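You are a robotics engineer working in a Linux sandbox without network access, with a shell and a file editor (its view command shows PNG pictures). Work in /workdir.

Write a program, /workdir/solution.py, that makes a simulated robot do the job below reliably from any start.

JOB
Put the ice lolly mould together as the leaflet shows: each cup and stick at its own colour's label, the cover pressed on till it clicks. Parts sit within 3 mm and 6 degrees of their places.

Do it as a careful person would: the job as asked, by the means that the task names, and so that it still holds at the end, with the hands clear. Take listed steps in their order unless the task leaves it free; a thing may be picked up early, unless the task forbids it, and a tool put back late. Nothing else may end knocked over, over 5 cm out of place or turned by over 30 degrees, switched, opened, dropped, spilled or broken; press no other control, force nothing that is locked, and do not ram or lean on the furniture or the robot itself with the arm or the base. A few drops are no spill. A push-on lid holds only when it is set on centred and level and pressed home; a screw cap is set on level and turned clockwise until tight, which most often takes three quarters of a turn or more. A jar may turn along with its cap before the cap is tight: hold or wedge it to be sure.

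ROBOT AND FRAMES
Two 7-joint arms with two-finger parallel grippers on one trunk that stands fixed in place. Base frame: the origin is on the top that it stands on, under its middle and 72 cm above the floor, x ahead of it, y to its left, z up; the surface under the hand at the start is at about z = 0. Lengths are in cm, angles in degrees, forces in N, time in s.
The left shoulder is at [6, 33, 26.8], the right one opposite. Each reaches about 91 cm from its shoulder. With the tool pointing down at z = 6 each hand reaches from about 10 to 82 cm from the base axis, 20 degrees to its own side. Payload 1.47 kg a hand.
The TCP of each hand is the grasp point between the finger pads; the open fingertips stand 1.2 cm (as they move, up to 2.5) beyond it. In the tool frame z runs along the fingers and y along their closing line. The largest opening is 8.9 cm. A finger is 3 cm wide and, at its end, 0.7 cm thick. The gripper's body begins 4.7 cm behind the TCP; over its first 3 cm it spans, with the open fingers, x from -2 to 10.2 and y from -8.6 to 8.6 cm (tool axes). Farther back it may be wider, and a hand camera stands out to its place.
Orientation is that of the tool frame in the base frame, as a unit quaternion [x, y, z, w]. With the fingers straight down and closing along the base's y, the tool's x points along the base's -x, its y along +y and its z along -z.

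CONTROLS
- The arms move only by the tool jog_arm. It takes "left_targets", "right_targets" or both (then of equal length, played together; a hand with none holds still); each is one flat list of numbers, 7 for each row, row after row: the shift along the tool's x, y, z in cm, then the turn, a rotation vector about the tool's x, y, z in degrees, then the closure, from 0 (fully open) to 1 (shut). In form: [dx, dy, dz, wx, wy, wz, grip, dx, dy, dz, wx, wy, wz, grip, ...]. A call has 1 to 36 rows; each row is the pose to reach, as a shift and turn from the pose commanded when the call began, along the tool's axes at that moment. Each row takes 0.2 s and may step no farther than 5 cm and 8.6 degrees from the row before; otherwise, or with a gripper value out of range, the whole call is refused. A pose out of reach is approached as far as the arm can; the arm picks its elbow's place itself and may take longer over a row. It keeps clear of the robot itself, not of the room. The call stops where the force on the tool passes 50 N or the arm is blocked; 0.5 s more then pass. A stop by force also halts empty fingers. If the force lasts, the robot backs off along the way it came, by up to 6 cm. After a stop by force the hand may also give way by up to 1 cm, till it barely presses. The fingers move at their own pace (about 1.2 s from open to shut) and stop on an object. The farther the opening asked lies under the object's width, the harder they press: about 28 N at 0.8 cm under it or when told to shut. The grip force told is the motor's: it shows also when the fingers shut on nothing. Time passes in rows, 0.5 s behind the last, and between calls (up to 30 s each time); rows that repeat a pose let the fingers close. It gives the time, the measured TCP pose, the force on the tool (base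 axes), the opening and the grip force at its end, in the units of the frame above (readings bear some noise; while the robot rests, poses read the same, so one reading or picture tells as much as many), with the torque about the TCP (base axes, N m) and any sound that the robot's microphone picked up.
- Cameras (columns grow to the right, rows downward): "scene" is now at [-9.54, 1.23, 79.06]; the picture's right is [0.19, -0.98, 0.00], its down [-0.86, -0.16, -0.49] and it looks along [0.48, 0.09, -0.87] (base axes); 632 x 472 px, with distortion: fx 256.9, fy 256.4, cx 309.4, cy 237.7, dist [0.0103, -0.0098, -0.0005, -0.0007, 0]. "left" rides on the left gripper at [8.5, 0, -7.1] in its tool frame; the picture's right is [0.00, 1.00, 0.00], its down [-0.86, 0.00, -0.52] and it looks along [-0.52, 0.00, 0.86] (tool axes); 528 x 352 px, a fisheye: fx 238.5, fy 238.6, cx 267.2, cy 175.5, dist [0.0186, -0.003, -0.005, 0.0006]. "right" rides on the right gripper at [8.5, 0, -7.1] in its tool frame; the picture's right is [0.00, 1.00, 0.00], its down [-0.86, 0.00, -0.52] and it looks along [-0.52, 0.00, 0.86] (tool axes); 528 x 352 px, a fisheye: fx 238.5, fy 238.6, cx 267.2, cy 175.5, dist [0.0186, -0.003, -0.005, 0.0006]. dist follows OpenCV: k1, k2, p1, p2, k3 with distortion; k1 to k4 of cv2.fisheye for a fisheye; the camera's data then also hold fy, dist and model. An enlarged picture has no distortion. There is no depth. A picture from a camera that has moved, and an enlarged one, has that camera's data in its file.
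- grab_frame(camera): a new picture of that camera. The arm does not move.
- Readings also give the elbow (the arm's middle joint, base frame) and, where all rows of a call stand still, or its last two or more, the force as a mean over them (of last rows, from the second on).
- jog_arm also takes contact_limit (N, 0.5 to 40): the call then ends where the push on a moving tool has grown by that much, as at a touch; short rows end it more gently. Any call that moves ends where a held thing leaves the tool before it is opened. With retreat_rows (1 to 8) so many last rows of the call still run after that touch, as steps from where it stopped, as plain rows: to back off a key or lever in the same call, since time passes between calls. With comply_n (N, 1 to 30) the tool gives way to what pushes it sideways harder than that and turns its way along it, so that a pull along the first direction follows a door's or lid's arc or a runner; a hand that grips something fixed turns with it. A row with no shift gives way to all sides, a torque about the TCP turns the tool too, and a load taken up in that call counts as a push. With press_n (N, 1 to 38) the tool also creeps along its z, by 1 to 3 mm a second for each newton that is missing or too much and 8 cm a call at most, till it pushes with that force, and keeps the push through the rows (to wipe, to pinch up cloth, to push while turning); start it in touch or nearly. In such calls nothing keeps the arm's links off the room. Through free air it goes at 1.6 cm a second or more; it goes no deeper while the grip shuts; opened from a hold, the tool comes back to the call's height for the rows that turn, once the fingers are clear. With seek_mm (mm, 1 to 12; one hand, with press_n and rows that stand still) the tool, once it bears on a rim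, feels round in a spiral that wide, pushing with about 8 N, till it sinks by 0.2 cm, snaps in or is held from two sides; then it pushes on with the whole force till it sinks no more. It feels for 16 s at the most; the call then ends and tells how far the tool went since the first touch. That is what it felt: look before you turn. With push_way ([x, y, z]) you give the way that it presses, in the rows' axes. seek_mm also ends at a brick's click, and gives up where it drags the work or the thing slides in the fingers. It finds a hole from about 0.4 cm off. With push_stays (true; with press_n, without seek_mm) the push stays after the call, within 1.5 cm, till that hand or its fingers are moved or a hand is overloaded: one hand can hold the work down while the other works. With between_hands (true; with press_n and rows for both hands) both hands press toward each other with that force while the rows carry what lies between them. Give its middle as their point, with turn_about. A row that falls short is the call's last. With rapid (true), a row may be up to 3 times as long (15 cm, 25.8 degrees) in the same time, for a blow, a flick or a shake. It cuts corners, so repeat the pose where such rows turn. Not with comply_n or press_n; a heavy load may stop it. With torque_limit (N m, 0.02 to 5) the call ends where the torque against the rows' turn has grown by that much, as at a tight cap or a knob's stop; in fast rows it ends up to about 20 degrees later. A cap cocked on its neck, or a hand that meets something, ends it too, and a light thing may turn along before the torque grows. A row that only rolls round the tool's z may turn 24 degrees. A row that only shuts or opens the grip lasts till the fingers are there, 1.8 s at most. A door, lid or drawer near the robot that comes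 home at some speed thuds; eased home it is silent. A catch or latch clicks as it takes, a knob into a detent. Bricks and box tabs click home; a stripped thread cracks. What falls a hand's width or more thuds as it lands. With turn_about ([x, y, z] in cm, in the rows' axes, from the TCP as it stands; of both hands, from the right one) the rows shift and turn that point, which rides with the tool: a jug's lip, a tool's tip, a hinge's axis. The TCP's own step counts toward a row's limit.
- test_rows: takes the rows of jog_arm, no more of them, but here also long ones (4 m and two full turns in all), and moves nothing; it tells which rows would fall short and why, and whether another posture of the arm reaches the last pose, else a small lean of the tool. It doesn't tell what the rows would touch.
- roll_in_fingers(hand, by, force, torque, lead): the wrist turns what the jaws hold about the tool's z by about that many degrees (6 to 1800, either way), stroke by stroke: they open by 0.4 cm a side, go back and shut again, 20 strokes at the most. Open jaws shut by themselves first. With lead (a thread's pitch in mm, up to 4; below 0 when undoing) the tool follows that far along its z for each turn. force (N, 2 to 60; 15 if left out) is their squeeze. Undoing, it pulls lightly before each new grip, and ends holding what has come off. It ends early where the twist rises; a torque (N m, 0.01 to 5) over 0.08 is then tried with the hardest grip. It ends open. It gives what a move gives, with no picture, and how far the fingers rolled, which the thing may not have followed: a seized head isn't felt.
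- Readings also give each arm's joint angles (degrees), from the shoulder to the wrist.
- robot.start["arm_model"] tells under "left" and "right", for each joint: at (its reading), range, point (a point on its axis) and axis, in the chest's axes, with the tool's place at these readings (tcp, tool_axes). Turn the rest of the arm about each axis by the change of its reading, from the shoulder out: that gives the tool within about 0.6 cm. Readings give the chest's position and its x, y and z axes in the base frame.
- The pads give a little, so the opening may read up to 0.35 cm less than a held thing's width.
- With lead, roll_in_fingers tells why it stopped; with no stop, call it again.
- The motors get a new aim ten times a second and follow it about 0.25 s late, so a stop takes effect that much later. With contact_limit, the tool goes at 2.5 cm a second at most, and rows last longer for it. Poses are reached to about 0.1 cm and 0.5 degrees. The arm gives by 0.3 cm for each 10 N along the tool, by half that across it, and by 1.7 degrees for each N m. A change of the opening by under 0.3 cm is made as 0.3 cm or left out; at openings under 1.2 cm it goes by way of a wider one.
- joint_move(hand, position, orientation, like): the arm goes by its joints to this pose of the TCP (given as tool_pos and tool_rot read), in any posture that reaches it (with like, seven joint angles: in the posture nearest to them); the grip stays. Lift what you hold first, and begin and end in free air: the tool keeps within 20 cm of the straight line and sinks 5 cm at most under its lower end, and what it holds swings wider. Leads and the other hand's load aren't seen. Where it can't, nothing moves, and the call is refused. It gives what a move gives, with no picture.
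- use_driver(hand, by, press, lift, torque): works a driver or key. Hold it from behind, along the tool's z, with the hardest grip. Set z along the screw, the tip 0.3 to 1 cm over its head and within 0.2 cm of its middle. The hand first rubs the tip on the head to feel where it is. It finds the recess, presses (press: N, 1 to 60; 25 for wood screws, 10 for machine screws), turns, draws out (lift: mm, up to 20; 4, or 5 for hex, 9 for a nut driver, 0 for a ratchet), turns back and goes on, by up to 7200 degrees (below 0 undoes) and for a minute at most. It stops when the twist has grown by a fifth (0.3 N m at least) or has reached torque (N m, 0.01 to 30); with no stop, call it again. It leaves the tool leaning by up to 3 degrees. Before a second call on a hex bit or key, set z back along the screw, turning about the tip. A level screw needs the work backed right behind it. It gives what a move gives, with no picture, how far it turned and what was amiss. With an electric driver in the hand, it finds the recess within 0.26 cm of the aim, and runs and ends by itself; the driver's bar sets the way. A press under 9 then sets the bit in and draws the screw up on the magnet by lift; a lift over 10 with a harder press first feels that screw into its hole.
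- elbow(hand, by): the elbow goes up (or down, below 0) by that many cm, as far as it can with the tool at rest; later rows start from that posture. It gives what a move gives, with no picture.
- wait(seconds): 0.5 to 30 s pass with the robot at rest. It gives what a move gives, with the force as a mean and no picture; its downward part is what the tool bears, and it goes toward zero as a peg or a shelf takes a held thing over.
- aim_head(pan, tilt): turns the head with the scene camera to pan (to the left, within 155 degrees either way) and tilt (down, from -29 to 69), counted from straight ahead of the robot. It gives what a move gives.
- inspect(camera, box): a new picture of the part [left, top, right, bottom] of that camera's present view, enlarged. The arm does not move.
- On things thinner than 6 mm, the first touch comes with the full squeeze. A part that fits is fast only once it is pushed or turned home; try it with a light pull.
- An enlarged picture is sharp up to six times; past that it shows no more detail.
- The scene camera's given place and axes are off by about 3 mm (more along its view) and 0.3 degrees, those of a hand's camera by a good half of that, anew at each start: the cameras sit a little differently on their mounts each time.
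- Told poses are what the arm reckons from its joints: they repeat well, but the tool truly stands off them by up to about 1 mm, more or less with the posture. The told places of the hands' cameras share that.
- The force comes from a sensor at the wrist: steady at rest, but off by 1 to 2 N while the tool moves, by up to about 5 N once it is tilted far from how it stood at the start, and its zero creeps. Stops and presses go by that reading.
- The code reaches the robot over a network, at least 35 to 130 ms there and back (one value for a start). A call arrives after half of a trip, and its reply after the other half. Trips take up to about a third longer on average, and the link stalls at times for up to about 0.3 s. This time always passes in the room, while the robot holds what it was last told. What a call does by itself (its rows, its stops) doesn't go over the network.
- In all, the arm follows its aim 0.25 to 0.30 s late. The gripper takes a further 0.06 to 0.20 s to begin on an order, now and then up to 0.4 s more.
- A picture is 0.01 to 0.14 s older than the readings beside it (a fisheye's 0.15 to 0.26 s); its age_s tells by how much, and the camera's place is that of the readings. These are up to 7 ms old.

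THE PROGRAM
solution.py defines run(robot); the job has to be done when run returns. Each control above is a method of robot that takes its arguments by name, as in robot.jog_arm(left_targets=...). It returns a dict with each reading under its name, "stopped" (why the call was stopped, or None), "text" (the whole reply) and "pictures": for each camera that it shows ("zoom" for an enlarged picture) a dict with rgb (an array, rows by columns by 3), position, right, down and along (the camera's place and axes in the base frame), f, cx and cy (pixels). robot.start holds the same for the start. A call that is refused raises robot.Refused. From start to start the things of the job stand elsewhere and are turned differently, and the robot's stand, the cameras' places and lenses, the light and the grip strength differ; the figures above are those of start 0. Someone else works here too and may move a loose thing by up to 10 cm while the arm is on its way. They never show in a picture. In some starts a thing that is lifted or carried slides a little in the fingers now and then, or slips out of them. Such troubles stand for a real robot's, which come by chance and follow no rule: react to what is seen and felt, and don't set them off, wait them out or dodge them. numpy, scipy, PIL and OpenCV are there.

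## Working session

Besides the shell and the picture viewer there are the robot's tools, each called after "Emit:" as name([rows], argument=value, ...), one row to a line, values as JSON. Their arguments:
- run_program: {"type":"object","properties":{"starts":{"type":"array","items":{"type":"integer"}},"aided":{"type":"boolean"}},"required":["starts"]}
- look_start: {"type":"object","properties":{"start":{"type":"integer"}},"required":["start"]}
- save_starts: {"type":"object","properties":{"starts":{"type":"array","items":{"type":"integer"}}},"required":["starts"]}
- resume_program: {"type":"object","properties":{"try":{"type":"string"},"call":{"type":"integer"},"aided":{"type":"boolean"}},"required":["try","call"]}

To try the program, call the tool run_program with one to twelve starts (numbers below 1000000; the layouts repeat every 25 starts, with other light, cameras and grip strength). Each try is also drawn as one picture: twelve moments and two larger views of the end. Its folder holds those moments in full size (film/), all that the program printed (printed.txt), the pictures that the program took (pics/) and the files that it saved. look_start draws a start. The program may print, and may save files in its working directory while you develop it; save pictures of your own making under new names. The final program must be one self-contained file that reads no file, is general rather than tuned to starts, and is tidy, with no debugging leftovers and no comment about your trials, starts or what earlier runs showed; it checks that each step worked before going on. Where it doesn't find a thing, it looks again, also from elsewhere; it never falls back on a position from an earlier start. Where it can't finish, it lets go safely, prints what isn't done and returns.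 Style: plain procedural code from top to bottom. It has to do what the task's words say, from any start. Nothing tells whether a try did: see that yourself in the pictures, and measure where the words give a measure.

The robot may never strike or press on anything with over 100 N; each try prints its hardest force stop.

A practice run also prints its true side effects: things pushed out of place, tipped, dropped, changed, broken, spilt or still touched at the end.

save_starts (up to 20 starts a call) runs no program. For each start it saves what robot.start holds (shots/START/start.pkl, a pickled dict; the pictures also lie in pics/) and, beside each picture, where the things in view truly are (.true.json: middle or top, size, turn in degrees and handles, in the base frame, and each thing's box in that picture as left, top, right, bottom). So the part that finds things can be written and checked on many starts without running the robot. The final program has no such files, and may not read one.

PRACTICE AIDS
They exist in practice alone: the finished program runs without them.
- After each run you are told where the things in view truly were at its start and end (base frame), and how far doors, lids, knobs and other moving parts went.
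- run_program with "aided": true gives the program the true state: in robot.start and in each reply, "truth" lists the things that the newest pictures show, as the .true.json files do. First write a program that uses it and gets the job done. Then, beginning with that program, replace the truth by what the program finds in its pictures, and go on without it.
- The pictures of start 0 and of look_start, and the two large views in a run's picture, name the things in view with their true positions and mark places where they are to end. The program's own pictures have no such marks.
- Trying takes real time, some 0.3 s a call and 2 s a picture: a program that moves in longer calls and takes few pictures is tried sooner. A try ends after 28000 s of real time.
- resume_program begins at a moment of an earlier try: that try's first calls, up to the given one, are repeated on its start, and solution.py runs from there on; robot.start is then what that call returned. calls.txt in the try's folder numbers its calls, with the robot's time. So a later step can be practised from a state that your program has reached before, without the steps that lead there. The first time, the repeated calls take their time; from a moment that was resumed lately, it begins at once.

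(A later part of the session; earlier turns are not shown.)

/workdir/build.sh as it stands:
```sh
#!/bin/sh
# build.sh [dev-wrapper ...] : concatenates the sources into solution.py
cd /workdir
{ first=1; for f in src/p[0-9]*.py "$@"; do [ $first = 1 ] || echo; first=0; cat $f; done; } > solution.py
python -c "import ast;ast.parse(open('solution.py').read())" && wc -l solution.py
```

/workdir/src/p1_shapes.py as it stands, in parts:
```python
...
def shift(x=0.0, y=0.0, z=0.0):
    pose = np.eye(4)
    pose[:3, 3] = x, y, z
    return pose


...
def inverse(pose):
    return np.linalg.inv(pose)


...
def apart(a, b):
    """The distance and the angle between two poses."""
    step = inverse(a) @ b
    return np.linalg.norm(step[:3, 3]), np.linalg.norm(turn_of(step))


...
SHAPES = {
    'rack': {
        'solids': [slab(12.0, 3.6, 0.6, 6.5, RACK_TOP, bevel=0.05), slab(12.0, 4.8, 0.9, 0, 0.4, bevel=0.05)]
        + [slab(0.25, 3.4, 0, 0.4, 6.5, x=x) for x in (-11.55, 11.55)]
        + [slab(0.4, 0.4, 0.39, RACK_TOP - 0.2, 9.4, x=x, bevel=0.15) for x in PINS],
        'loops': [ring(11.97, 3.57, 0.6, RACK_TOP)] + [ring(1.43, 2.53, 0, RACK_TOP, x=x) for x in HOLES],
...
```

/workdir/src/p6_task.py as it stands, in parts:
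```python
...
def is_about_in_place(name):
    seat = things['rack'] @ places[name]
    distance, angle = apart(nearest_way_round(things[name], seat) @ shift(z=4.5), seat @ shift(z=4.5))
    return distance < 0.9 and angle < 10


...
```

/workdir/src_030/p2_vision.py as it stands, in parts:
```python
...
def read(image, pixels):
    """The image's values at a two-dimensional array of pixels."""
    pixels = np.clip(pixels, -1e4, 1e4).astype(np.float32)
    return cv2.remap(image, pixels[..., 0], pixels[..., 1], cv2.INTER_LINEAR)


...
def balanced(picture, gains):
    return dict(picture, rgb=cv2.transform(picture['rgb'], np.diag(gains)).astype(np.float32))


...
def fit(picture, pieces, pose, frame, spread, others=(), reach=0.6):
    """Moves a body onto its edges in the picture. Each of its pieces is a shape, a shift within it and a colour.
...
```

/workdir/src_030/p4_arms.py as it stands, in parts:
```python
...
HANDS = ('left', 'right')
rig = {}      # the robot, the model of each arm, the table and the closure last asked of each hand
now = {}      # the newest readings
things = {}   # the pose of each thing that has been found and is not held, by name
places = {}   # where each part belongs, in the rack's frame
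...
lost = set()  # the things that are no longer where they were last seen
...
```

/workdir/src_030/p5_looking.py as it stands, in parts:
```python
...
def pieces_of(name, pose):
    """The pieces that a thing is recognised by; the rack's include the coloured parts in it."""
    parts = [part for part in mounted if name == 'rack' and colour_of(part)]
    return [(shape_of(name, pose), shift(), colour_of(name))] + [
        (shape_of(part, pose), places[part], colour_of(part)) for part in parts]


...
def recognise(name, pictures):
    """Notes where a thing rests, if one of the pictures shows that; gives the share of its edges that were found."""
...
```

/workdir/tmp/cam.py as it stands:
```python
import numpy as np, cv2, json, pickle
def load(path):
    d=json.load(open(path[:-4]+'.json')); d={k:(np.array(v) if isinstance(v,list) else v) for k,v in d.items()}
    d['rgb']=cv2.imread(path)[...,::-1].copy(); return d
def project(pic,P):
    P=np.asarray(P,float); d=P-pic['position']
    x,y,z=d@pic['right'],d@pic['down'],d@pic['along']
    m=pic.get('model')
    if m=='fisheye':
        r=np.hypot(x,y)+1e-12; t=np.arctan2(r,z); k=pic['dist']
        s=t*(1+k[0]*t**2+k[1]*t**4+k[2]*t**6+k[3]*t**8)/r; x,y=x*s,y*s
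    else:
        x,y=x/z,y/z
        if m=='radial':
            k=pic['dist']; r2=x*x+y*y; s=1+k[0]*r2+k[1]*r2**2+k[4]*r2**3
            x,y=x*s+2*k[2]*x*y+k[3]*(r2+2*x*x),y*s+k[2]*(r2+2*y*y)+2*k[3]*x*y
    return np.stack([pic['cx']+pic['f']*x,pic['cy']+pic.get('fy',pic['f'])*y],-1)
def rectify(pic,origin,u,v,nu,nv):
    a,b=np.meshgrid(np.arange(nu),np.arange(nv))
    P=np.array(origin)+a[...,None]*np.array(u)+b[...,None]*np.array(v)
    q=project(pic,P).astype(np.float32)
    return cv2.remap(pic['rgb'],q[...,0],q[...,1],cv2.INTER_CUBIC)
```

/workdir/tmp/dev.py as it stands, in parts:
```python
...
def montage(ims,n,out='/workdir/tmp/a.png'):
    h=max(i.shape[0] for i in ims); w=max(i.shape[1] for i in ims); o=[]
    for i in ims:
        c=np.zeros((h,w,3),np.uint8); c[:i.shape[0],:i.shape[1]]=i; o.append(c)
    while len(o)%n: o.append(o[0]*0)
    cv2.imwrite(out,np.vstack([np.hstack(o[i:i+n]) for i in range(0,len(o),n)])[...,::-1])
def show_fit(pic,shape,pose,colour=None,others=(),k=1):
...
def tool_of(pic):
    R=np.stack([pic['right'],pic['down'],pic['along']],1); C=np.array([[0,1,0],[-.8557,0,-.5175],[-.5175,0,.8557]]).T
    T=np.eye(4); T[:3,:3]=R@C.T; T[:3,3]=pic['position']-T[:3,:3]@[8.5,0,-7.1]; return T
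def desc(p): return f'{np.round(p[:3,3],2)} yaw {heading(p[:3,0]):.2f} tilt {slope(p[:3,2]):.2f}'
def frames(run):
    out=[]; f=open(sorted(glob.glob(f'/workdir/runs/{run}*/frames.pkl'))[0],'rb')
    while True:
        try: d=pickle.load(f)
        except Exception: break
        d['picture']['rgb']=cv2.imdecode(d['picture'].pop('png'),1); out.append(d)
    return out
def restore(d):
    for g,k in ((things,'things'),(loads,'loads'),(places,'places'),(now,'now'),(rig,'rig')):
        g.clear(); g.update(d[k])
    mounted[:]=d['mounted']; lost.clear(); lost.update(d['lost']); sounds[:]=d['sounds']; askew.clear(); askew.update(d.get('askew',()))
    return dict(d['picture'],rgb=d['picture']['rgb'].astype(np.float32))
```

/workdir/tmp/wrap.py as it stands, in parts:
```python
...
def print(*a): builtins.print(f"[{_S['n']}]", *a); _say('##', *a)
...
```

View /workdir/tmp/a.png

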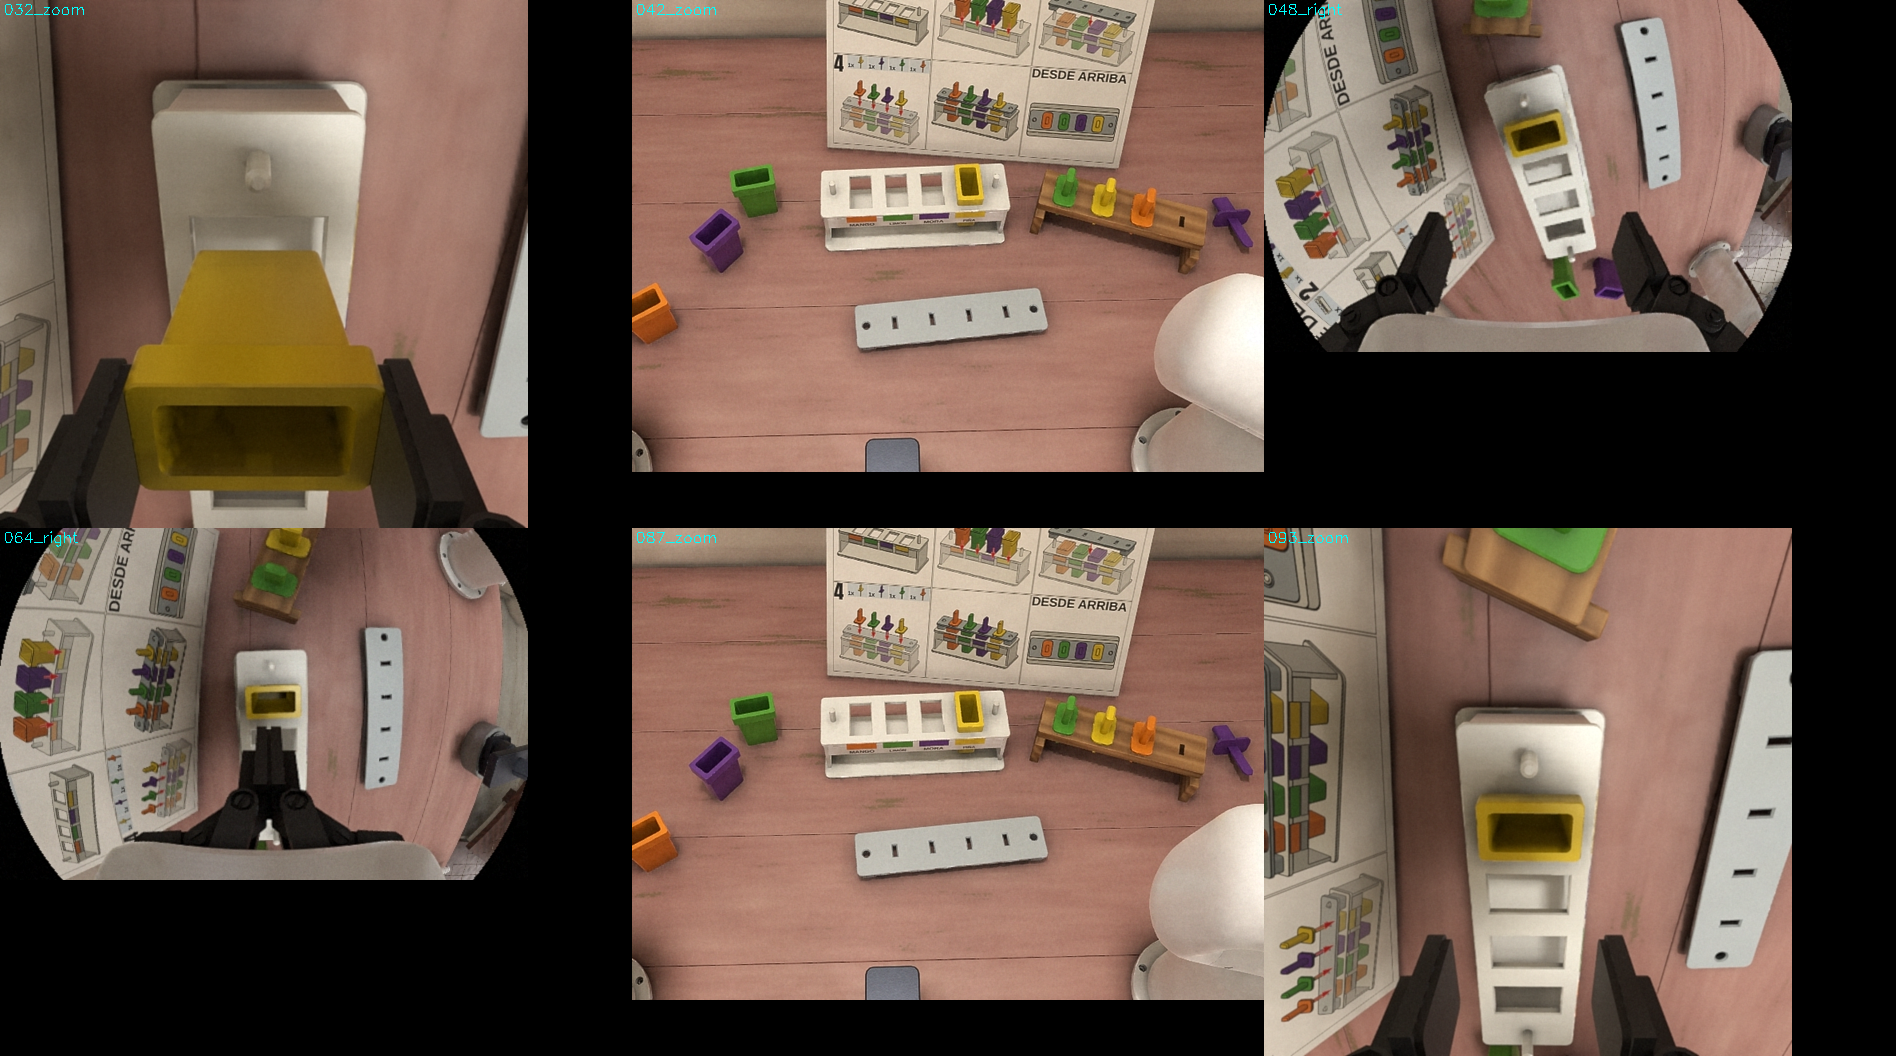

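```bash
cd /workdir && rm -rf src_032 && cp -r src src_032 && cp solution.py tmp/solution_032.py && ./build.sh tmp/wrap.py
```

```text
1839 solution.py
```

Emit:
run_program(starts=[1020,1021,1022], aided=true)

```text
start 1020: the program ran to its end; ended at 684 s after 346 calls; force stops 0; side effects: none; picture: runs/033_start1020/film.png
truly, at the start (base frame, cm): ice lolly rack middle [39.4, -3.3, 4.7], turned -88.0 degrees; orange lolly cup middle [23.8, 28.8, 3.8], turned -148.0 degrees; orange lolly stick middle [36.1, -32.5, 5.2], turned -109.0 degrees; green lolly cup middle [41.3, 17.5, 3.8], turned -168.0 degrees; green lolly stick middle [39.4, -23.1, 5.2], turned -109.0 degrees; purple lolly cup middle [33.7, 21.5, 3.8], turned -130.0 degrees; purple lolly stick middle [36.8, -46.3, 1.6], turned -176.0 degrees; yellow lolly cup middle [52.5, 28.6, 3.8], turned -107.0 degrees; yellow lolly stick middle [37.8, -27.8, 5.2], turned -109.0 degrees; lolly mould cover middle [23.8, -7.4, 1.0], turned -85.0 degrees; leaflet middle [58.7, -13.1, 13.3], turned -96.0 degrees; wooden drying stand middle [37.0, -30.2, 2.9], turned -109.0 degrees
truly, at the end (base frame, cm): ice lolly rack middle [39.7, -3.8, 4.7], turned -89.0 degrees; orange lolly cup middle [39.6, 3.0, 4.6], turned 91.0 degrees; orange lolly stick middle [39.5, 3.0, 8.4], turned -88.0 degrees; green lolly cup middle [39.6, -1.6, 4.6], turned 91.0 degrees; green lolly stick middle [39.7, -1.6, 8.4], turned -88.0 degrees; purple lolly cup middle [39.7, -6.2, 4.6], turned -89.0 degrees; purple lolly stick middle [39.8, -6.2, 8.4], turned 91.0 degrees; yellow lolly cup middle [39.8, -10.8, 4.6], turned -88.0 degrees; yellow lolly stick middle [39.8, -10.8, 8.4], turned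 -89.0 degrees; lolly mould cover middle [39.7, -3.8, 8.0], turned 91.0 degrees
[107] Trying again: the cover has slipped out of the fingers.
[130] Trying again: the cover has slipped out of the fingers.
[170] Trying again: the cover has slipped out of the fingers.
[192] Trying again: the cover has slipped out of the fingers.
[346] mounted 9 pictures 85 real 788 sim 683.4

start 1021: the program ran to its end; ended at 473 s after 272 calls; force stops 0; side effects: none; picture: runs/033_start1021/film.png
truly, at the start (base frame, cm): ice lolly rack middle [40.4, 15.0, 4.7], turned -93.0 degrees; orange lolly cup middle [24.7, 49.6, 3.8], turned -167.0 degrees; orange lolly stick middle [38.7, -13.0, 5.2], turned -68.0 degrees; green lolly cup middle [37.1, 35.8, 3.8], turned -86.0 degrees; green lolly stick middle [34.9, -3.8, 5.2], turned -68.0 degrees; purple lolly cup middle [36.8, 43.8, 3.8], turned 68.0 degrees; purple lolly stick middle [50.3, -27.4, 1.6], turned -137.0 degrees; yellow lolly cup middle [51.2, 49.2, 3.8], turned 130.0 degrees; yellow lolly stick middle [36.8, -8.4, 5.2], turned -68.0 degrees; lolly mould cover middle [19.1, 13.7, 1.0], turned 140.0 degrees; wooden drying stand middle [37.7, -10.7, 2.9], turned -68.0 degrees; leaflet middle [64.6, 18.4, 13.3], turned -90.0 degrees
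truly, at the end (base frame, cm): ice lolly rack middle [40.7, 14.9, 4.7], turned -93.0 degrees; orange lolly cup middle [41.0, 21.8, 4.6], turned 88.0 degrees; orange lolly stick middle [40.9, 21.8, 8.4], turned -93.0 degrees; green lolly cup middle [40.8, 17.2, 4.6], turned -92.0 degrees; green lolly stick middle [40.7, 17.2, 8.4], turned -93.0 degrees; purple lolly cup middle [40.6, 12.7, 4.6], turned 88.0 degrees; purple lolly stick middle [40.5, 12.6, 8.4], turned 87.0 degrees; yellow lolly cup middle [40.3, 8.0, 4.6], turned 88.0 degrees; yellow lolly stick middle [40.4, 8.1, 8.4], turned -92.0 degrees; lolly mould cover middle [40.7, 14.9, 8.0], turned 88.0 degrees
[42] Trying again: the purple cup has slipped out of the fingers.
[272] mounted 9 pictures 65 real 521 sim 473.2

start 1022: the program ran to its end; ended at 410 s after 237 calls; force stops 0; side effects: none; picture: runs/033_start1022/film.png
truly, at the start (base frame, cm): ice lolly rack middle [42.2, -6.1, 4.7], turned -90.0 degrees; orange lolly cup middle [27.7, 23.4, 3.8], turned 32.0 degrees; orange lolly stick middle [23.6, -35.1, 1.6], turned 150.0 degrees; green lolly cup middle [37.5, 12.8, 3.8], turned -47.0 degrees; green lolly stick middle [40.1, -26.3, 5.2], turned -92.0 degrees; purple lolly cup middle [23.0, 16.2, 3.8], turned 97.0 degrees; purple lolly stick middle [39.6, -41.3, 5.2], turned -92.0 degrees; yellow lolly cup middle [40.4, 29.7, 3.8], turned 27.0 degrees; yellow lolly stick middle [39.9, -31.3, 5.2], turned -92.0 degrees; lolly mould cover middle [18.6, 1.9, 1.0], turned -160.0 degrees; wooden drying stand middle [39.9, -33.8, 2.9], turned -92.0 degrees; leaflet middle [62.7, -9.1, 13.3], turned -89.0 degrees
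truly, at the end (base frame, cm): ice lolly rack middle [42.3, -6.3, 4.7], turned -90.0 degrees; orange lolly cup middle [42.3, 0.5, 4.6], turned 90.0 degrees; orange lolly stick middle [42.2, 0.6, 8.4], turned -90.0 degrees; green lolly cup middle [42.3, -4.1, 4.6], turned -89.0 degrees; green lolly stick middle [42.3, -4.0, 8.4], turned -90.0 degrees; purple lolly cup middle [42.3, -8.7, 4.6], turned 90.0 degrees; purple lolly stick middle [42.3, -8.6, 8.4], turned -90.0 degrees; yellow lolly cup middle [42.3, -13.3, 4.6], turned 90.0 degrees; yellow lolly stick middle [42.3, -13.3, 8.4], turned -90.0 degrees; lolly mould cover middle [42.3, -6.3, 8.0], turned -90.0 degrees
[237] mounted 9 pictures 59 real 457 sim 409.8
```

```bash
cd /workdir && cat tmp/dev.py; cat tmp/smoke.py; cat runs/032_start1020/pics/042_zoom.json; cat tmp/drop4.py; cat tmp/ed.py; cat tmp/v9.py
```

```text
import sys,json,pickle,glob,time,os
sys.path.insert(0,'/workdir/tmp')
for f in sorted(glob.glob('/workdir/src/p[0-9]*.py')): exec(compile(open(f).read(),f,'exec'))
from cam import load, rectify
def truth_things(s):
    T={}
    for c in ['scene','left','right']:
        for t in json.load(open(f'/workdir/shots/{s}/pics/000_{c}.true.json'))['things']: T[t['name']]=t
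    return true_poses(T.values())
def true_poses(things):
    out={}
    for t in things:
        w=t['name'].split(); kind=w[-1]; name=(w[0]+' '+kind) if kind in('cup','stick') else 'wood stand' if kind=='stand' else kind
        out[name]=shift(*t['centre'])@turn(z=t['yaw'])@turn(y=-t['tilt'])@shift(z=-t['size'][2]/2)
        if t['tilt']==0: out[name][2,3]=t['foot_top_z'][0]
    return out
def start_of(s): return pickle.load(open(f'/workdir/shots/{s}/start.pkl','rb'))
def draw_hulls(im,pic,shape,pose,col=(0,255,255),k=1):
    for s in shape['solids']:
        px=(project(pic,carry(pose,s['points']))+.5)*k-.5
        cv2.polylines(im,[np.round(cv2.convexHull(px.astype(np.float32))*16).astype(np.int32)],True,col,1,cv2.LINE_AA,4)
    for l in shape['loops']:
        cv2.polylines(im,[np.round(((project(pic,carry(pose,l))+.5)*k-.5)*16).astype(np.int32)],True,col,1,cv2.LINE_AA,4)
def montage(ims,n,out='/workdir/tmp/a.png'):
    h=max(i.shape[0] for i in ims); w=max(i.shape[1] for i in ims); o=[]
    for i in ims:
        c=np.zeros((h,w,3),np.uint8); c[:i.shape[0],:i.shape[1]]=i; o.append(c)
    while len(o)%n: o.append(o[0]*0)
    cv2.imwrite(out,np.vstack([np.hstack(o[i:i+n]) for i in range(0,len(o),n)])[...,::-1])
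def show_fit(pic,shape,pose,colour=None,others=(),k=1):
    im=cv2.resize(pic['rgb'].astype(np.uint8),None,fx=k,fy=k,interpolation=cv2.INTER_CUBIC)
    pts,out,rim=edge_points(pic,shape,pose,others)
    if len(pts)==0: return im
    px=project(pic,carry(pose,pts)); n=project(pic,carry(pose,pts+.01*out))-px; n/=np.linalg.norm(n,axis=1,keepdims=True)
    off,cl=edge_offsets(pic,px,n,3,colour,rim)
    for p,o,c,nn in zip(px,off,cl,n):
        col=(0,255,255) if abs(o)<1.5 and c>.3 else (255,0,0) if c>.3 else (0,0,255)
        cv2.circle(im,tuple(np.round(((p+.5)*k-.5)*16).astype(int)),16,col,-1,cv2.LINE_AA,4)
    return im
def tool_of(pic):
    R=np.stack([pic['right'],pic['down'],pic['along']],1); C=np.array([[0,1,0],[-.8557,0,-.5175],[-.5175,0,.8557]]).T
    T=np.eye(4); T[:3,:3]=R@C.T; T[:3,3]=pic['position']-T[:3,:3]@[8.5,0,-7.1]; return T
def desc(p): return f'{np.round(p[:3,3],2)} yaw {heading(p[:3,0]):.2f} tilt {slope(p[:3,2]):.2f}'
def frames(run):
    out=[]; f=open(sorted(glob.glob(f'/workdir/runs/{run}*/frames.pkl'))[0],'rb')
    while True:
        try: d=pickle.load(f)
        except Exception: break
        d['picture']['rgb']=cv2.imdecode(d['picture'].pop('png'),1); out.append(d)
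    return out
def restore(d):
    for g,k in ((things,'things'),(loads,'loads'),(places,'places'),(now,'now'),(rig,'rig')):
        g.clear(); g.update(d[k])
    mounted[:]=d['mounted']; lost.clear(); lost.update(d['lost']); sounds[:]=d['sounds']; askew.clear(); askew.update(d.get('askew',()))
    return dict(d['picture'],rgb=d['picture']['rgb'].astype(np.float32))
exec(open('/workdir/tmp/dev.py').read())
# vision smoke test on recorded scene zooms: every thing's best sighting against the truth
for run in sys.argv[1:]:
    F=frames(run); p=restore(F[0]); T=F[3]['truth'] | F[0]['truth']|F[1]['truth']|F[2]['truth']; out=[]
    st=pickle.load(open(f'/workdir/runs/{run}/start.pkl','rb')); lf=things.pop('leaflet'); things['leaflet']=locate(balanced(st['pictures']['scene'],white_balance(st['pictures']['scene'])),'leaflet')[0]
    if things['leaflet'] is None or apart(lf,things['leaflet'])[0]>1: out.append('LEAFLET!')
    for n in ['rack','wood stand',*PARTS]:
        sh=recognise(n,[dict(d['picture'],rgb=d['picture']['rgb'].astype(np.float32)) for d in F[:3]])
        out.append(f"{n[0]+kind_of(n)[:2]}:{sh:.2f}"+(f"/{apart(things[n]@shift(z=4),T[n]@shift(z=4))[0]:.1f}" if n in things and n in T else '' if n in things else '!'))
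    print(run,' '.join(out),flush=True)
{"position": [-9.15, -0.16, 79.35], "right": [-0.0226, -0.9997, 0.0], "down": [-0.851, 0.0192, -0.5249], "along": [0.5247, -0.0118, -0.8512], "f": 676.8, "cx": 271.8, "cy": 215.8, "age_s": 0.031}
# ================= drop test: parts land right beside the rack =================
_dropped = []; _put_in = put_in
def put_in(hand):
    name, held = loads[hand]
    rnd = _S.setdefault('rnd', np.random.default_rng(int(abs(things['rack'][0, 3]) * 1e4)))
    if name not in _dropped:
        _dropped.append(name)
        rack = things['rack']; near = np.sign(carry(inverse(rack), [0, 0, 0])[1])
        side = near if name == 'cover' else -near
        off = rnd.uniform(6.8, 8.5) if name == 'cover' else rnd.uniform(5.5, 6.5)
        ways = [[rack @ shift(rnd.uniform(-3, 3), side * off, z) @ turn(z=f) @ inverse(held) for z in (14.5, 7.5)] for f in (0, 180)]
        best = start_way(hand, ways, width(hand) + 0.6)
        if best is not None:
            slide(hand, ways[best][1], 0.5, contact_limit=3)
            del loads[hand]; things[name] = shift(*(tool(hand) @ held)[:2, 3]); lost.add(name)
            set_opening(hand, width(hand) + 0.8)
            raise Setback(f'TEST DROP of the {name}')
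    return _put_in(hand)
_mount3 = mount
def mount(name):
    if name in ('cover', 'yellow cup', 'yellow stick'): _mount3(name)
def sub(f,a,b):
    f={'1':'src/p1_shapes.py','2':'src/p2_vision.py','3':'src/p3_finding.py','4':'src/p4_arms.py','5':'src/p5_looking.py','6':'src/p6_task.py'}.get(f,f)
    s=open('/workdir/'+f).read(); assert s.count(a)==1,(f,a,s.count(a)); open('/workdir/'+f,'w').write(s.replace(a,b))
exec(open('tmp/dev.py').read())
ims=[]
for a in sys.argv[1:]:
    run,n=a.split(':'); n=int(n)
    d=[d for d in frames(run) if d['n']==n][0]; p=restore(d)
    t=d['truth']['rack']; print(a,'known',desc(things['rack']),'truth',desc(t))
    for nm,g in (('known',things['rack']),('truth',nearest_way_round(t,things['rack']))):
        a,b=refit(p,'rack',g,0.5); print('   from',nm,desc(a),round(b,2))
    im=show_fit(p,shape_of('rack',t),t,None,screens('rack',t),1)
    ims.append(cv2.resize(im,None,fx=640/im.shape[1],fy=640/im.shape[1],interpolation=cv2.INTER_AREA))
montage(ims,3)
```

```bash
cd /workdir && cat > tmp/v10.py <<'E'
exec(open('tmp/dev.py').read())
F=frames('033_start1020'); d=[d for d in F if d['camera']=='scene'][4]
restore(d); print(d['n'], sorted(things), mounted)
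for h in HANDS: now[h+'_tool_pos']=[0,0,90]
def pic(n):
    P='runs/032_start1020/pics/'+n; j=json.load(open(P+'.json')); j={k:(np.array(v) if isinstance(v,list) else v) for k,v in j.items()}
    j['rgb']=cv2.imread(P+'.png')[...,::-1].copy(); return balanced(j,rig['gains']['scene'])
_r=refit
def refit(p,name,pose,reach,freely=False):
    a,b=_r(p,name,pose,reach,freely)
    if name=='yellow cup': print('    ',desc(inverse(things['rack'])@pose),'->',desc(inverse(things['rack'])@a),round(b,2))
    return a,b
for trip in (('041','042','043'),('058','059','060'),('071','072','073'),('086','087','088')):
    pics=[pic(n+'_zoom') for n in trip]
    lost.add('yellow cup')
    recognise('rack',pics); s=recognise('yellow cup',pics)
    print(trip,s,desc(inverse(things['rack'])@things['yellow cup']),is_about_in_place('yellow cup'))
E
export OMP_NUM_THREADS=1; python tmp/v10.py
```

```text
9 ['cover', 'green cup', 'green stick', 'leaflet', 'orange cup', 'orange stick', 'purple cup', 'purple stick', 'rack', 'wood stand', 'yellow cup', 'yellow stick'] []
     [7.31 1.8  0.01] yaw -175.61 tilt 0.02 -> [7.08 0.54 0.  ] yaw -179.99 tilt 0.02 0.95
     [7.32 1.7  0.01] yaw 172.39 tilt 0.02 -> [7.07 0.54 0.  ] yaw 179.94 tilt 0.02 0.95
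     [7.31 1.84 0.01] yaw -175.61 tilt 0.02 -> [7.07 0.55 0.  ] yaw -179.93 tilt 0.02 0.97
     [7.31 1.74 0.01] yaw 172.39 tilt 0.02 -> [7.07 0.55 0.01] yaw 179.99 tilt 0.02 0.95
     [7.29 1.78 0.01] yaw -175.61 tilt 0.02 -> [7.07 0.54 0.01] yaw -179.90 tilt 0.02 0.95
     [7.3  1.69 0.01] yaw 172.39 tilt 0.02 -> [7.07 0.54 0.01] yaw -179.97 tilt 0.02 0.95Traceback (most recent call last):
  File "/workdir/tmp/v10.py", line 17, in <module>
    print(trip,s,desc(inverse(things['rack'])@things['yellow cup']),is_about_in_place('yellow cup'))
                                                                    ~~~~~~~~~~~~~~~~~^^^^^^^^^^^^^^
  File "/workdir/src/p6_task.py", line 411, in is_about_in_place
    seat = things['rack'] @ places[name]
                            ~~~~~~^^^^^^
KeyError: 'yellow cup'
```

```bash
cd /workdir && sed -i "s/^F=frames.*/F=frames('033_start1020'); d=[d for d in F if d['places']][0]/" tmp/v10.py && export OMP_NUM_THREADS=1; python tmp/v10.py
```

```text
14 ['cover', 'green cup', 'green stick', 'leaflet', 'orange cup', 'orange stick', 'purple cup', 'purple stick', 'rack', 'wood stand', 'yellow cup', 'yellow stick'] []
     [7.31 1.8  0.01] yaw -175.61 tilt 0.02 -> [7.08 0.54 0.  ] yaw -179.99 tilt 0.02 0.95
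     [7.32 1.7  0.01] yaw 172.39 tilt 0.02 -> [7.07 0.54 0.  ] yaw 179.94 tilt 0.02 0.95
     [-6.9 -0.   0.8] yaw 180.00 tilt 0.00 -> [-6.9 -0.   0.8] yaw 180.00 tilt 0.00 0.0
     [-2.3 -0.   0.8] yaw 180.00 tilt 0.00 -> [-2.02  0.94  0.8 ] yaw 179.31 tilt 0.01 0.28
     [2.3 0.  0.8] yaw 180.00 tilt 0.00 -> [2.46 0.41 0.8 ] yaw 179.86 tilt 0.00 0.24
     [6.9 0.  0.8] yaw 180.00 tilt 0.00 -> [6.96 0.01 0.79] yaw 179.50 tilt 0.00 0.94
     [7.31 1.84 0.01] yaw -175.61 tilt 0.02 -> [7.07 0.55 0.  ] yaw -179.93 tilt 0.02 0.97
     [7.31 1.74 0.01] yaw 172.39 tilt 0.02 -> [7.07 0.55 0.01] yaw 179.99 tilt 0.02 0.95
     [-6.9 -0.   0.8] yaw 180.00 tilt 0.00 -> [-6.96  0.65  0.8 ] yaw -163.95 tilt 0.00 0.27
     [-2.3 -0.   0.8] yaw 180.00 tilt 0.00 -> [-2.03  0.77  0.8 ] yaw 178.79 tilt 0.00 0.25
     [2.3 0.  0.8] yaw 180.00 tilt 0.00 -> [2.32 0.57 0.8 ] yaw 166.59 tilt 0.00 0.24
     [6.9 0.  0.8] yaw 180.00 tilt 0.00 -> [6.95 0.01 0.79] yaw 179.37 tilt 0.00 0.88
     [7.29 1.78 0.01] yaw -175.61 tilt 0.02 -> [7.07 0.54 0.01] yaw -179.90 tilt 0.02 0.95
     [7.3  1.69 0.01] yaw 172.39 tilt 0.02 -> [7.07 0.54 0.01] yaw -179.97 tilt 0.02 0.95
     [-6.9 -0.   0.8] yaw 180.00 tilt 0.00 -> [-6.93  0.68  0.8 ] yaw -165.48 tilt 0.00 0.25
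     [-2.3 -0.   0.8] yaw 180.00 tilt 0.00 -> [-2.47  0.66  0.8 ] yaw -166.20 tilt 0.00 0.2
     [2.3 0.  0.8] yaw 180.00 tilt 0.00 -> [2.45 0.46 0.8 ] yaw -179.77 tilt 0.00 0.25
     [6.9 0.  0.8] yaw 180.00 tilt 0.00 -> [6.96 0.   0.79] yaw 179.58 tilt 0.00 0.92
('041', '042', '043') 0.9666666666666667 [7.07 0.55 0.  ] yaw -179.93 tilt 0.02 False
     [7.25 1.82 0.  ] yaw -175.39 tilt 0.03 -> [ 7.03  0.58 -0.  ] yaw -179.62 tilt 0.03 0.97
     [7.27 1.73 0.  ] yaw 172.61 tilt 0.03 -> [ 7.03  0.58 -0.  ] yaw -179.68 tilt 0.03 0.97
     [-6.9  0.   0.8] yaw 180.00 tilt 0.00 -> [-6.9  0.   0.8] yaw 180.00 tilt 0.00 0.0
     [-2.3  0.   0.8] yaw 180.00 tilt 0.00 -> [-2.01  0.87  0.8 ] yaw 176.11 tilt 0.00 0.32
     [2.3 0.  0.8] yaw 180.00 tilt 0.00 -> [2.4  0.47 0.8 ] yaw -176.88 tilt 0.01 0.25
     [6.9 0.  0.8] yaw 180.00 tilt 0.00 -> [6.91 0.04 0.79] yaw 179.90 tilt 0.00 0.94
     [7.25 1.85 0.  ] yaw -175.39 tilt 0.03 -> [ 7.04  0.59 -0.  ] yaw -179.65 tilt 0.03 0.95
     [7.27 1.76 0.  ] yaw 172.61 tilt 0.03 -> [ 7.04  0.59 -0.  ] yaw -179.72 tilt 0.03 0.95
     [-6.9  0.   0.8] yaw 180.00 tilt 0.00 -> [-6.56  0.72  0.8 ] yaw 179.85 tilt 0.01 0.27
     [-2.3  0.   0.8] yaw 180.00 tilt 0.00 -> [-2.5   0.63  0.8 ] yaw -164.11 tilt 0.01 0.25
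     [2.3 0.  0.8] yaw 180.00 tilt 0.00 -> [1.99 0.63 0.8 ] yaw -168.18 tilt 0.01 0.21
     [6.9 0.  0.8] yaw 180.00 tilt 0.00 -> [6.93 0.05 0.79] yaw 179.92 tilt 0.00 0.91
     [7.25 1.84 0.  ] yaw -175.39 tilt 0.03 -> [ 7.04  0.58 -0.  ] yaw -179.59 tilt 0.03 0.95
     [7.27 1.76 0.  ] yaw 172.61 tilt 0.03 -> [ 7.04  0.58 -0.  ] yaw -179.68 tilt 0.03 0.95
     [-6.9  0.   0.8] yaw 180.00 tilt 0.00 -> [-6.54  0.44  0.8 ] yaw -179.02 tilt 0.00 0.26
     [-2.3  0.   0.8] yaw 180.00 tilt 0.00 -> [-2.03  0.47  0.8 ] yaw 177.76 tilt 0.00 0.25
     [2.3 0.  0.8] yaw 180.00 tilt 0.00 -> [2.33 0.48 0.8 ] yaw 169.90 tilt 0.01 0.22
     [6.9 0.  0.8] yaw 180.00 tilt 0.00 -> [6.92 0.03 0.79] yaw 179.68 tilt 0.01 0.87
('058', '059', '060') 0.967741935483871 [ 7.03  0.58 -0.  ] yaw -179.62 tilt 0.03 False
     [ 7.35  1.86 -0.  ] yaw -175.37 tilt 0.05 -> [ 7.11  0.61 -0.  ] yaw -179.37 tilt 0.05 0.95
     [ 7.35  1.78 -0.  ] yaw 172.63 tilt 0.05 -> [ 7.11  0.6  -0.  ] yaw -179.44 tilt 0.05 0.95
     [-6.9  0.   0.8] yaw 180.00 tilt 0.00 -> [-6.9  0.   0.8] yaw 180.00 tilt 0.00 0.0
     [-2.3  0.   0.8] yaw 180.00 tilt 0.00 -> [-2.04  0.87  0.8 ] yaw 177.82 tilt 0.00 0.29
     [2.3 0.  0.8] yaw 180.00 tilt 0.00 -> [2.45 0.46 0.8 ] yaw -178.90 tilt 0.00 0.25
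     [ 6.9 -0.   0.8] yaw 180.00 tilt 0.00 -> [7.   0.07 0.79] yaw -179.87 tilt 0.00 0.93
     [ 7.34  1.88 -0.  ] yaw -175.37 tilt 0.05 -> [ 7.12  0.61 -0.01] yaw -179.54 tilt 0.05 0.95
     [ 7.35  1.78 -0.  ] yaw 172.63 tilt 0.05 -> [ 7.12  0.61 -0.01] yaw -179.62 tilt 0.05 0.95
     [-6.9  0.   0.8] yaw 180.00 tilt 0.00 -> [-6.96  0.63  0.8 ] yaw -163.10 tilt 0.01 0.28
     [-2.3  0.   0.8] yaw 180.00 tilt 0.00 -> [-2.53  0.65  0.8 ] yaw -163.47 tilt 0.02 0.28
     [2.3 0.  0.8] yaw 180.00 tilt 0.00 -> [1.98 0.63 0.8 ] yaw -166.10 tilt 0.01 0.23
     [ 6.9 -0.   0.8] yaw 180.00 tilt 0.00 -> [7.   0.06 0.79] yaw -179.98 tilt 0.00 0.87
     [ 7.36  1.87 -0.  ] yaw -175.37 tilt 0.05 -> [ 7.12  0.6  -0.01] yaw -179.22 tilt 0.05 0.95
     [ 7.37  1.78 -0.  ] yaw 172.63 tilt 0.05 -> [ 7.12  0.6  -0.  ] yaw -179.31 tilt 0.05 0.95
     [-6.9  0.   0.8] yaw 180.00 tilt 0.00 -> [-6.55  0.42  0.8 ] yaw -179.11 tilt 0.00 0.25
     [-2.3  0.   0.8] yaw 180.00 tilt 0.00 -> [-2.19  0.73  0.8 ] yaw -173.39 tilt 0.01 0.22
     [2.3 0.  0.8] yaw 180.00 tilt 0.00 -> [1.96 0.46 0.8 ] yaw 179.23 tilt 0.00 0.25
     [ 6.9 -0.   0.8] yaw 180.00 tilt 0.00 -> [7.   0.05 0.79] yaw -179.93 tilt 0.01 0.89
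('071', '072', '073') 0.9516129032258065 [ 7.11  0.61 -0.  ] yaw -179.37 tilt 0.05 False
     [7.32 1.82 0.  ] yaw -175.63 tilt 0.01 -> [ 7.08  0.57 -0.  ] yaw -179.79 tilt 0.01 0.97
     [7.32 1.72 0.  ] yaw 172.37 tilt 0.01 -> [ 7.08  0.57 -0.  ] yaw -179.88 tilt 0.01 0.97
     [-6.9  0.   0.8] yaw 180.00 tilt 0.00 -> [-6.9  0.   0.8] yaw 180.00 tilt 0.00 0.0
     [-2.3  0.   0.8] yaw 180.00 tilt 0.00 -> [-2.06  0.89  0.8 ] yaw 178.67 tilt 0.00 0.35
     [2.3 0.  0.8] yaw 180.00 tilt 0.00 -> [2.04 0.66 0.8 ] yaw -165.21 tilt 0.01 0.22
     [6.9 0.  0.8] yaw 180.00 tilt 0.00 -> [6.96 0.03 0.79] yaw 179.67 tilt 0.00 0.94
     [7.31 1.81 0.  ] yaw -175.63 tilt 0.01 -> [ 7.08  0.57 -0.  ] yaw -179.87 tilt 0.02 0.95
     [7.31 1.71 0.  ] yaw 172.37 tilt 0.01 -> [ 7.08  0.57 -0.  ] yaw -179.97 tilt 0.01 0.97
     [-6.9  0.   0.8] yaw 180.00 tilt 0.00 -> [-6.62  0.8   0.8 ] yaw -175.68 tilt 0.00 0.26
     [-2.3  0.   0.8] yaw 180.00 tilt 0.00 -> [-2.65  0.55  0.8 ] yaw -177.97 tilt 0.00 0.25
     [2.3 0.  0.8] yaw 180.00 tilt 0.00 -> [1.88 0.49 0.8 ] yaw -177.77 tilt 0.01 0.27
     [6.9 0.  0.8] yaw 180.00 tilt 0.00 -> [6.97 0.02 0.79] yaw 179.57 tilt 0.00 0.87
     [7.32 1.81 0.  ] yaw -175.63 tilt 0.01 -> [ 7.09  0.56 -0.  ] yaw -179.70 tilt 0.02 0.95
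     [7.32 1.71 0.  ] yaw 172.37 tilt 0.01 -> [ 7.09  0.56 -0.  ] yaw -179.78 tilt 0.02 0.95
     [-6.9  0.   0.8] yaw 180.00 tilt 0.00 -> [-6.92  0.67  0.8 ] yaw -166.23 tilt 0.00 0.22
     [-2.3  0.   0.8] yaw 180.00 tilt 0.00 -> [-2.58  0.55  0.8 ] yaw -171.19 tilt 0.00 0.25
     [2.3 0.  0.8] yaw 180.00 tilt 0.00 -> [2.06 0.59 0.8 ] yaw -166.96 tilt 0.01 0.18
     [6.9 0.  0.8] yaw 180.00 tilt 0.00 -> [6.97 0.02 0.79] yaw 179.73 tilt 0.00 0.91
('086', '087', '088') 0.967741935483871 [ 7.08  0.57 -0.  ] yaw -179.79 tilt 0.01 False
```

```bash
cd /workdir && cat > tmp/v11.py <<'E'
exec(open('tmp/dev.py').read())
F=frames('033_start1020'); d=[d for d in F if d['places']][0]
restore(d)
for h in HANDS: now[h+'_tool_pos']=[0,0,90]
def pic(n,cam):
    P='runs/032_start1020/pics/'+n; j=json.load(open(P+'.json')); j={k:(np.array(v) if isinstance(v,list) else v) for k,v in j.items()}
    j['rgb']=cv2.imread(P+'.png')[...,::-1].copy(); return balanced(j,rig['gains'][cam])
recognise('rack',[pic(n+'_zoom','scene') for n in ('086','087','088')]); print('scene',desc(things['rack']))
w=pic('097_left','left'); T=tool_of(w); off=T[:3,:3]@rig['left']['offset']; print(off)
ims=[]
for n in ('093_zoom','099_zoom'):
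    p=pic(n,'left'); p['position']=p['position']-off
    for reach in (0.5,1.0):
        rack,share=refit(p,'rack',things['rack'],reach); print(n,reach,desc(rack),share)
        seat=rack@places['yellow cup']
        pose,share=fit(p,pieces_of('yellow cup',seat),seat,seat@shift(z=6),[0.3,0.3,0.3,3,3,5],[(SHAPES['rack'],rack)])
        print('   cup',desc(inverse(rack)@pose),share,apart(pose@shift(z=4.5),seat@shift(z=4.5)))
        ims.append(show_fit(p,SHAPES['rack'],rack,None,[(SHAPES['cup'],seat)]))
montage(ims,2)
E
export OMP_NUM_THREADS=1; python tmp/v11.py
```

```text
scene [ 3.95e+01 -2.60e+00 -1.00e-02] yaw -88.25 tilt 0.01
[-0.19201881 -0.18206759 -0.1032199 ]
093_zoom 0.5 [ 3.991e+01 -2.440e+00 -1.000e-02] yaw -88.77 tilt 0.03 0.7165178571428571
   cup [ 7.83 -0.08  0.58] yaw -0.04 tilt 1.12 1.0 (np.float64(0.8744723600834599), np.float64(1.1162926795137678))
093_zoom 1.0 [39.93 -3.34 -0.05] yaw -88.78 tilt 0.06 0.893223819301848
   cup [ 7.09 -0.07  0.7 ] yaw -0.12 tilt 2.00 1.0 (np.float64(0.12527451893644012), np.float64(2.002470737410166))
099_zoom 0.5 [39.65 -3.01  0.05] yaw -88.24 tilt 0.02 0.6039325842696629
   cup [ 7.21 -0.05  0.74] yaw -0.01 tilt 0.41 0.9954545454545455 (np.float64(0.3480124854029313), np.float64(0.40511565615883177))
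099_zoom 1.0 [39.65 -3.01  0.05] yaw -88.24 tilt 0.02 0.6050420168067226
   cup [ 7.21 -0.05  0.74] yaw -0.01 tilt 0.41 0.9954545454545455 (np.float64(0.34799682007685667), np.float64(0.40528925978540986))
```

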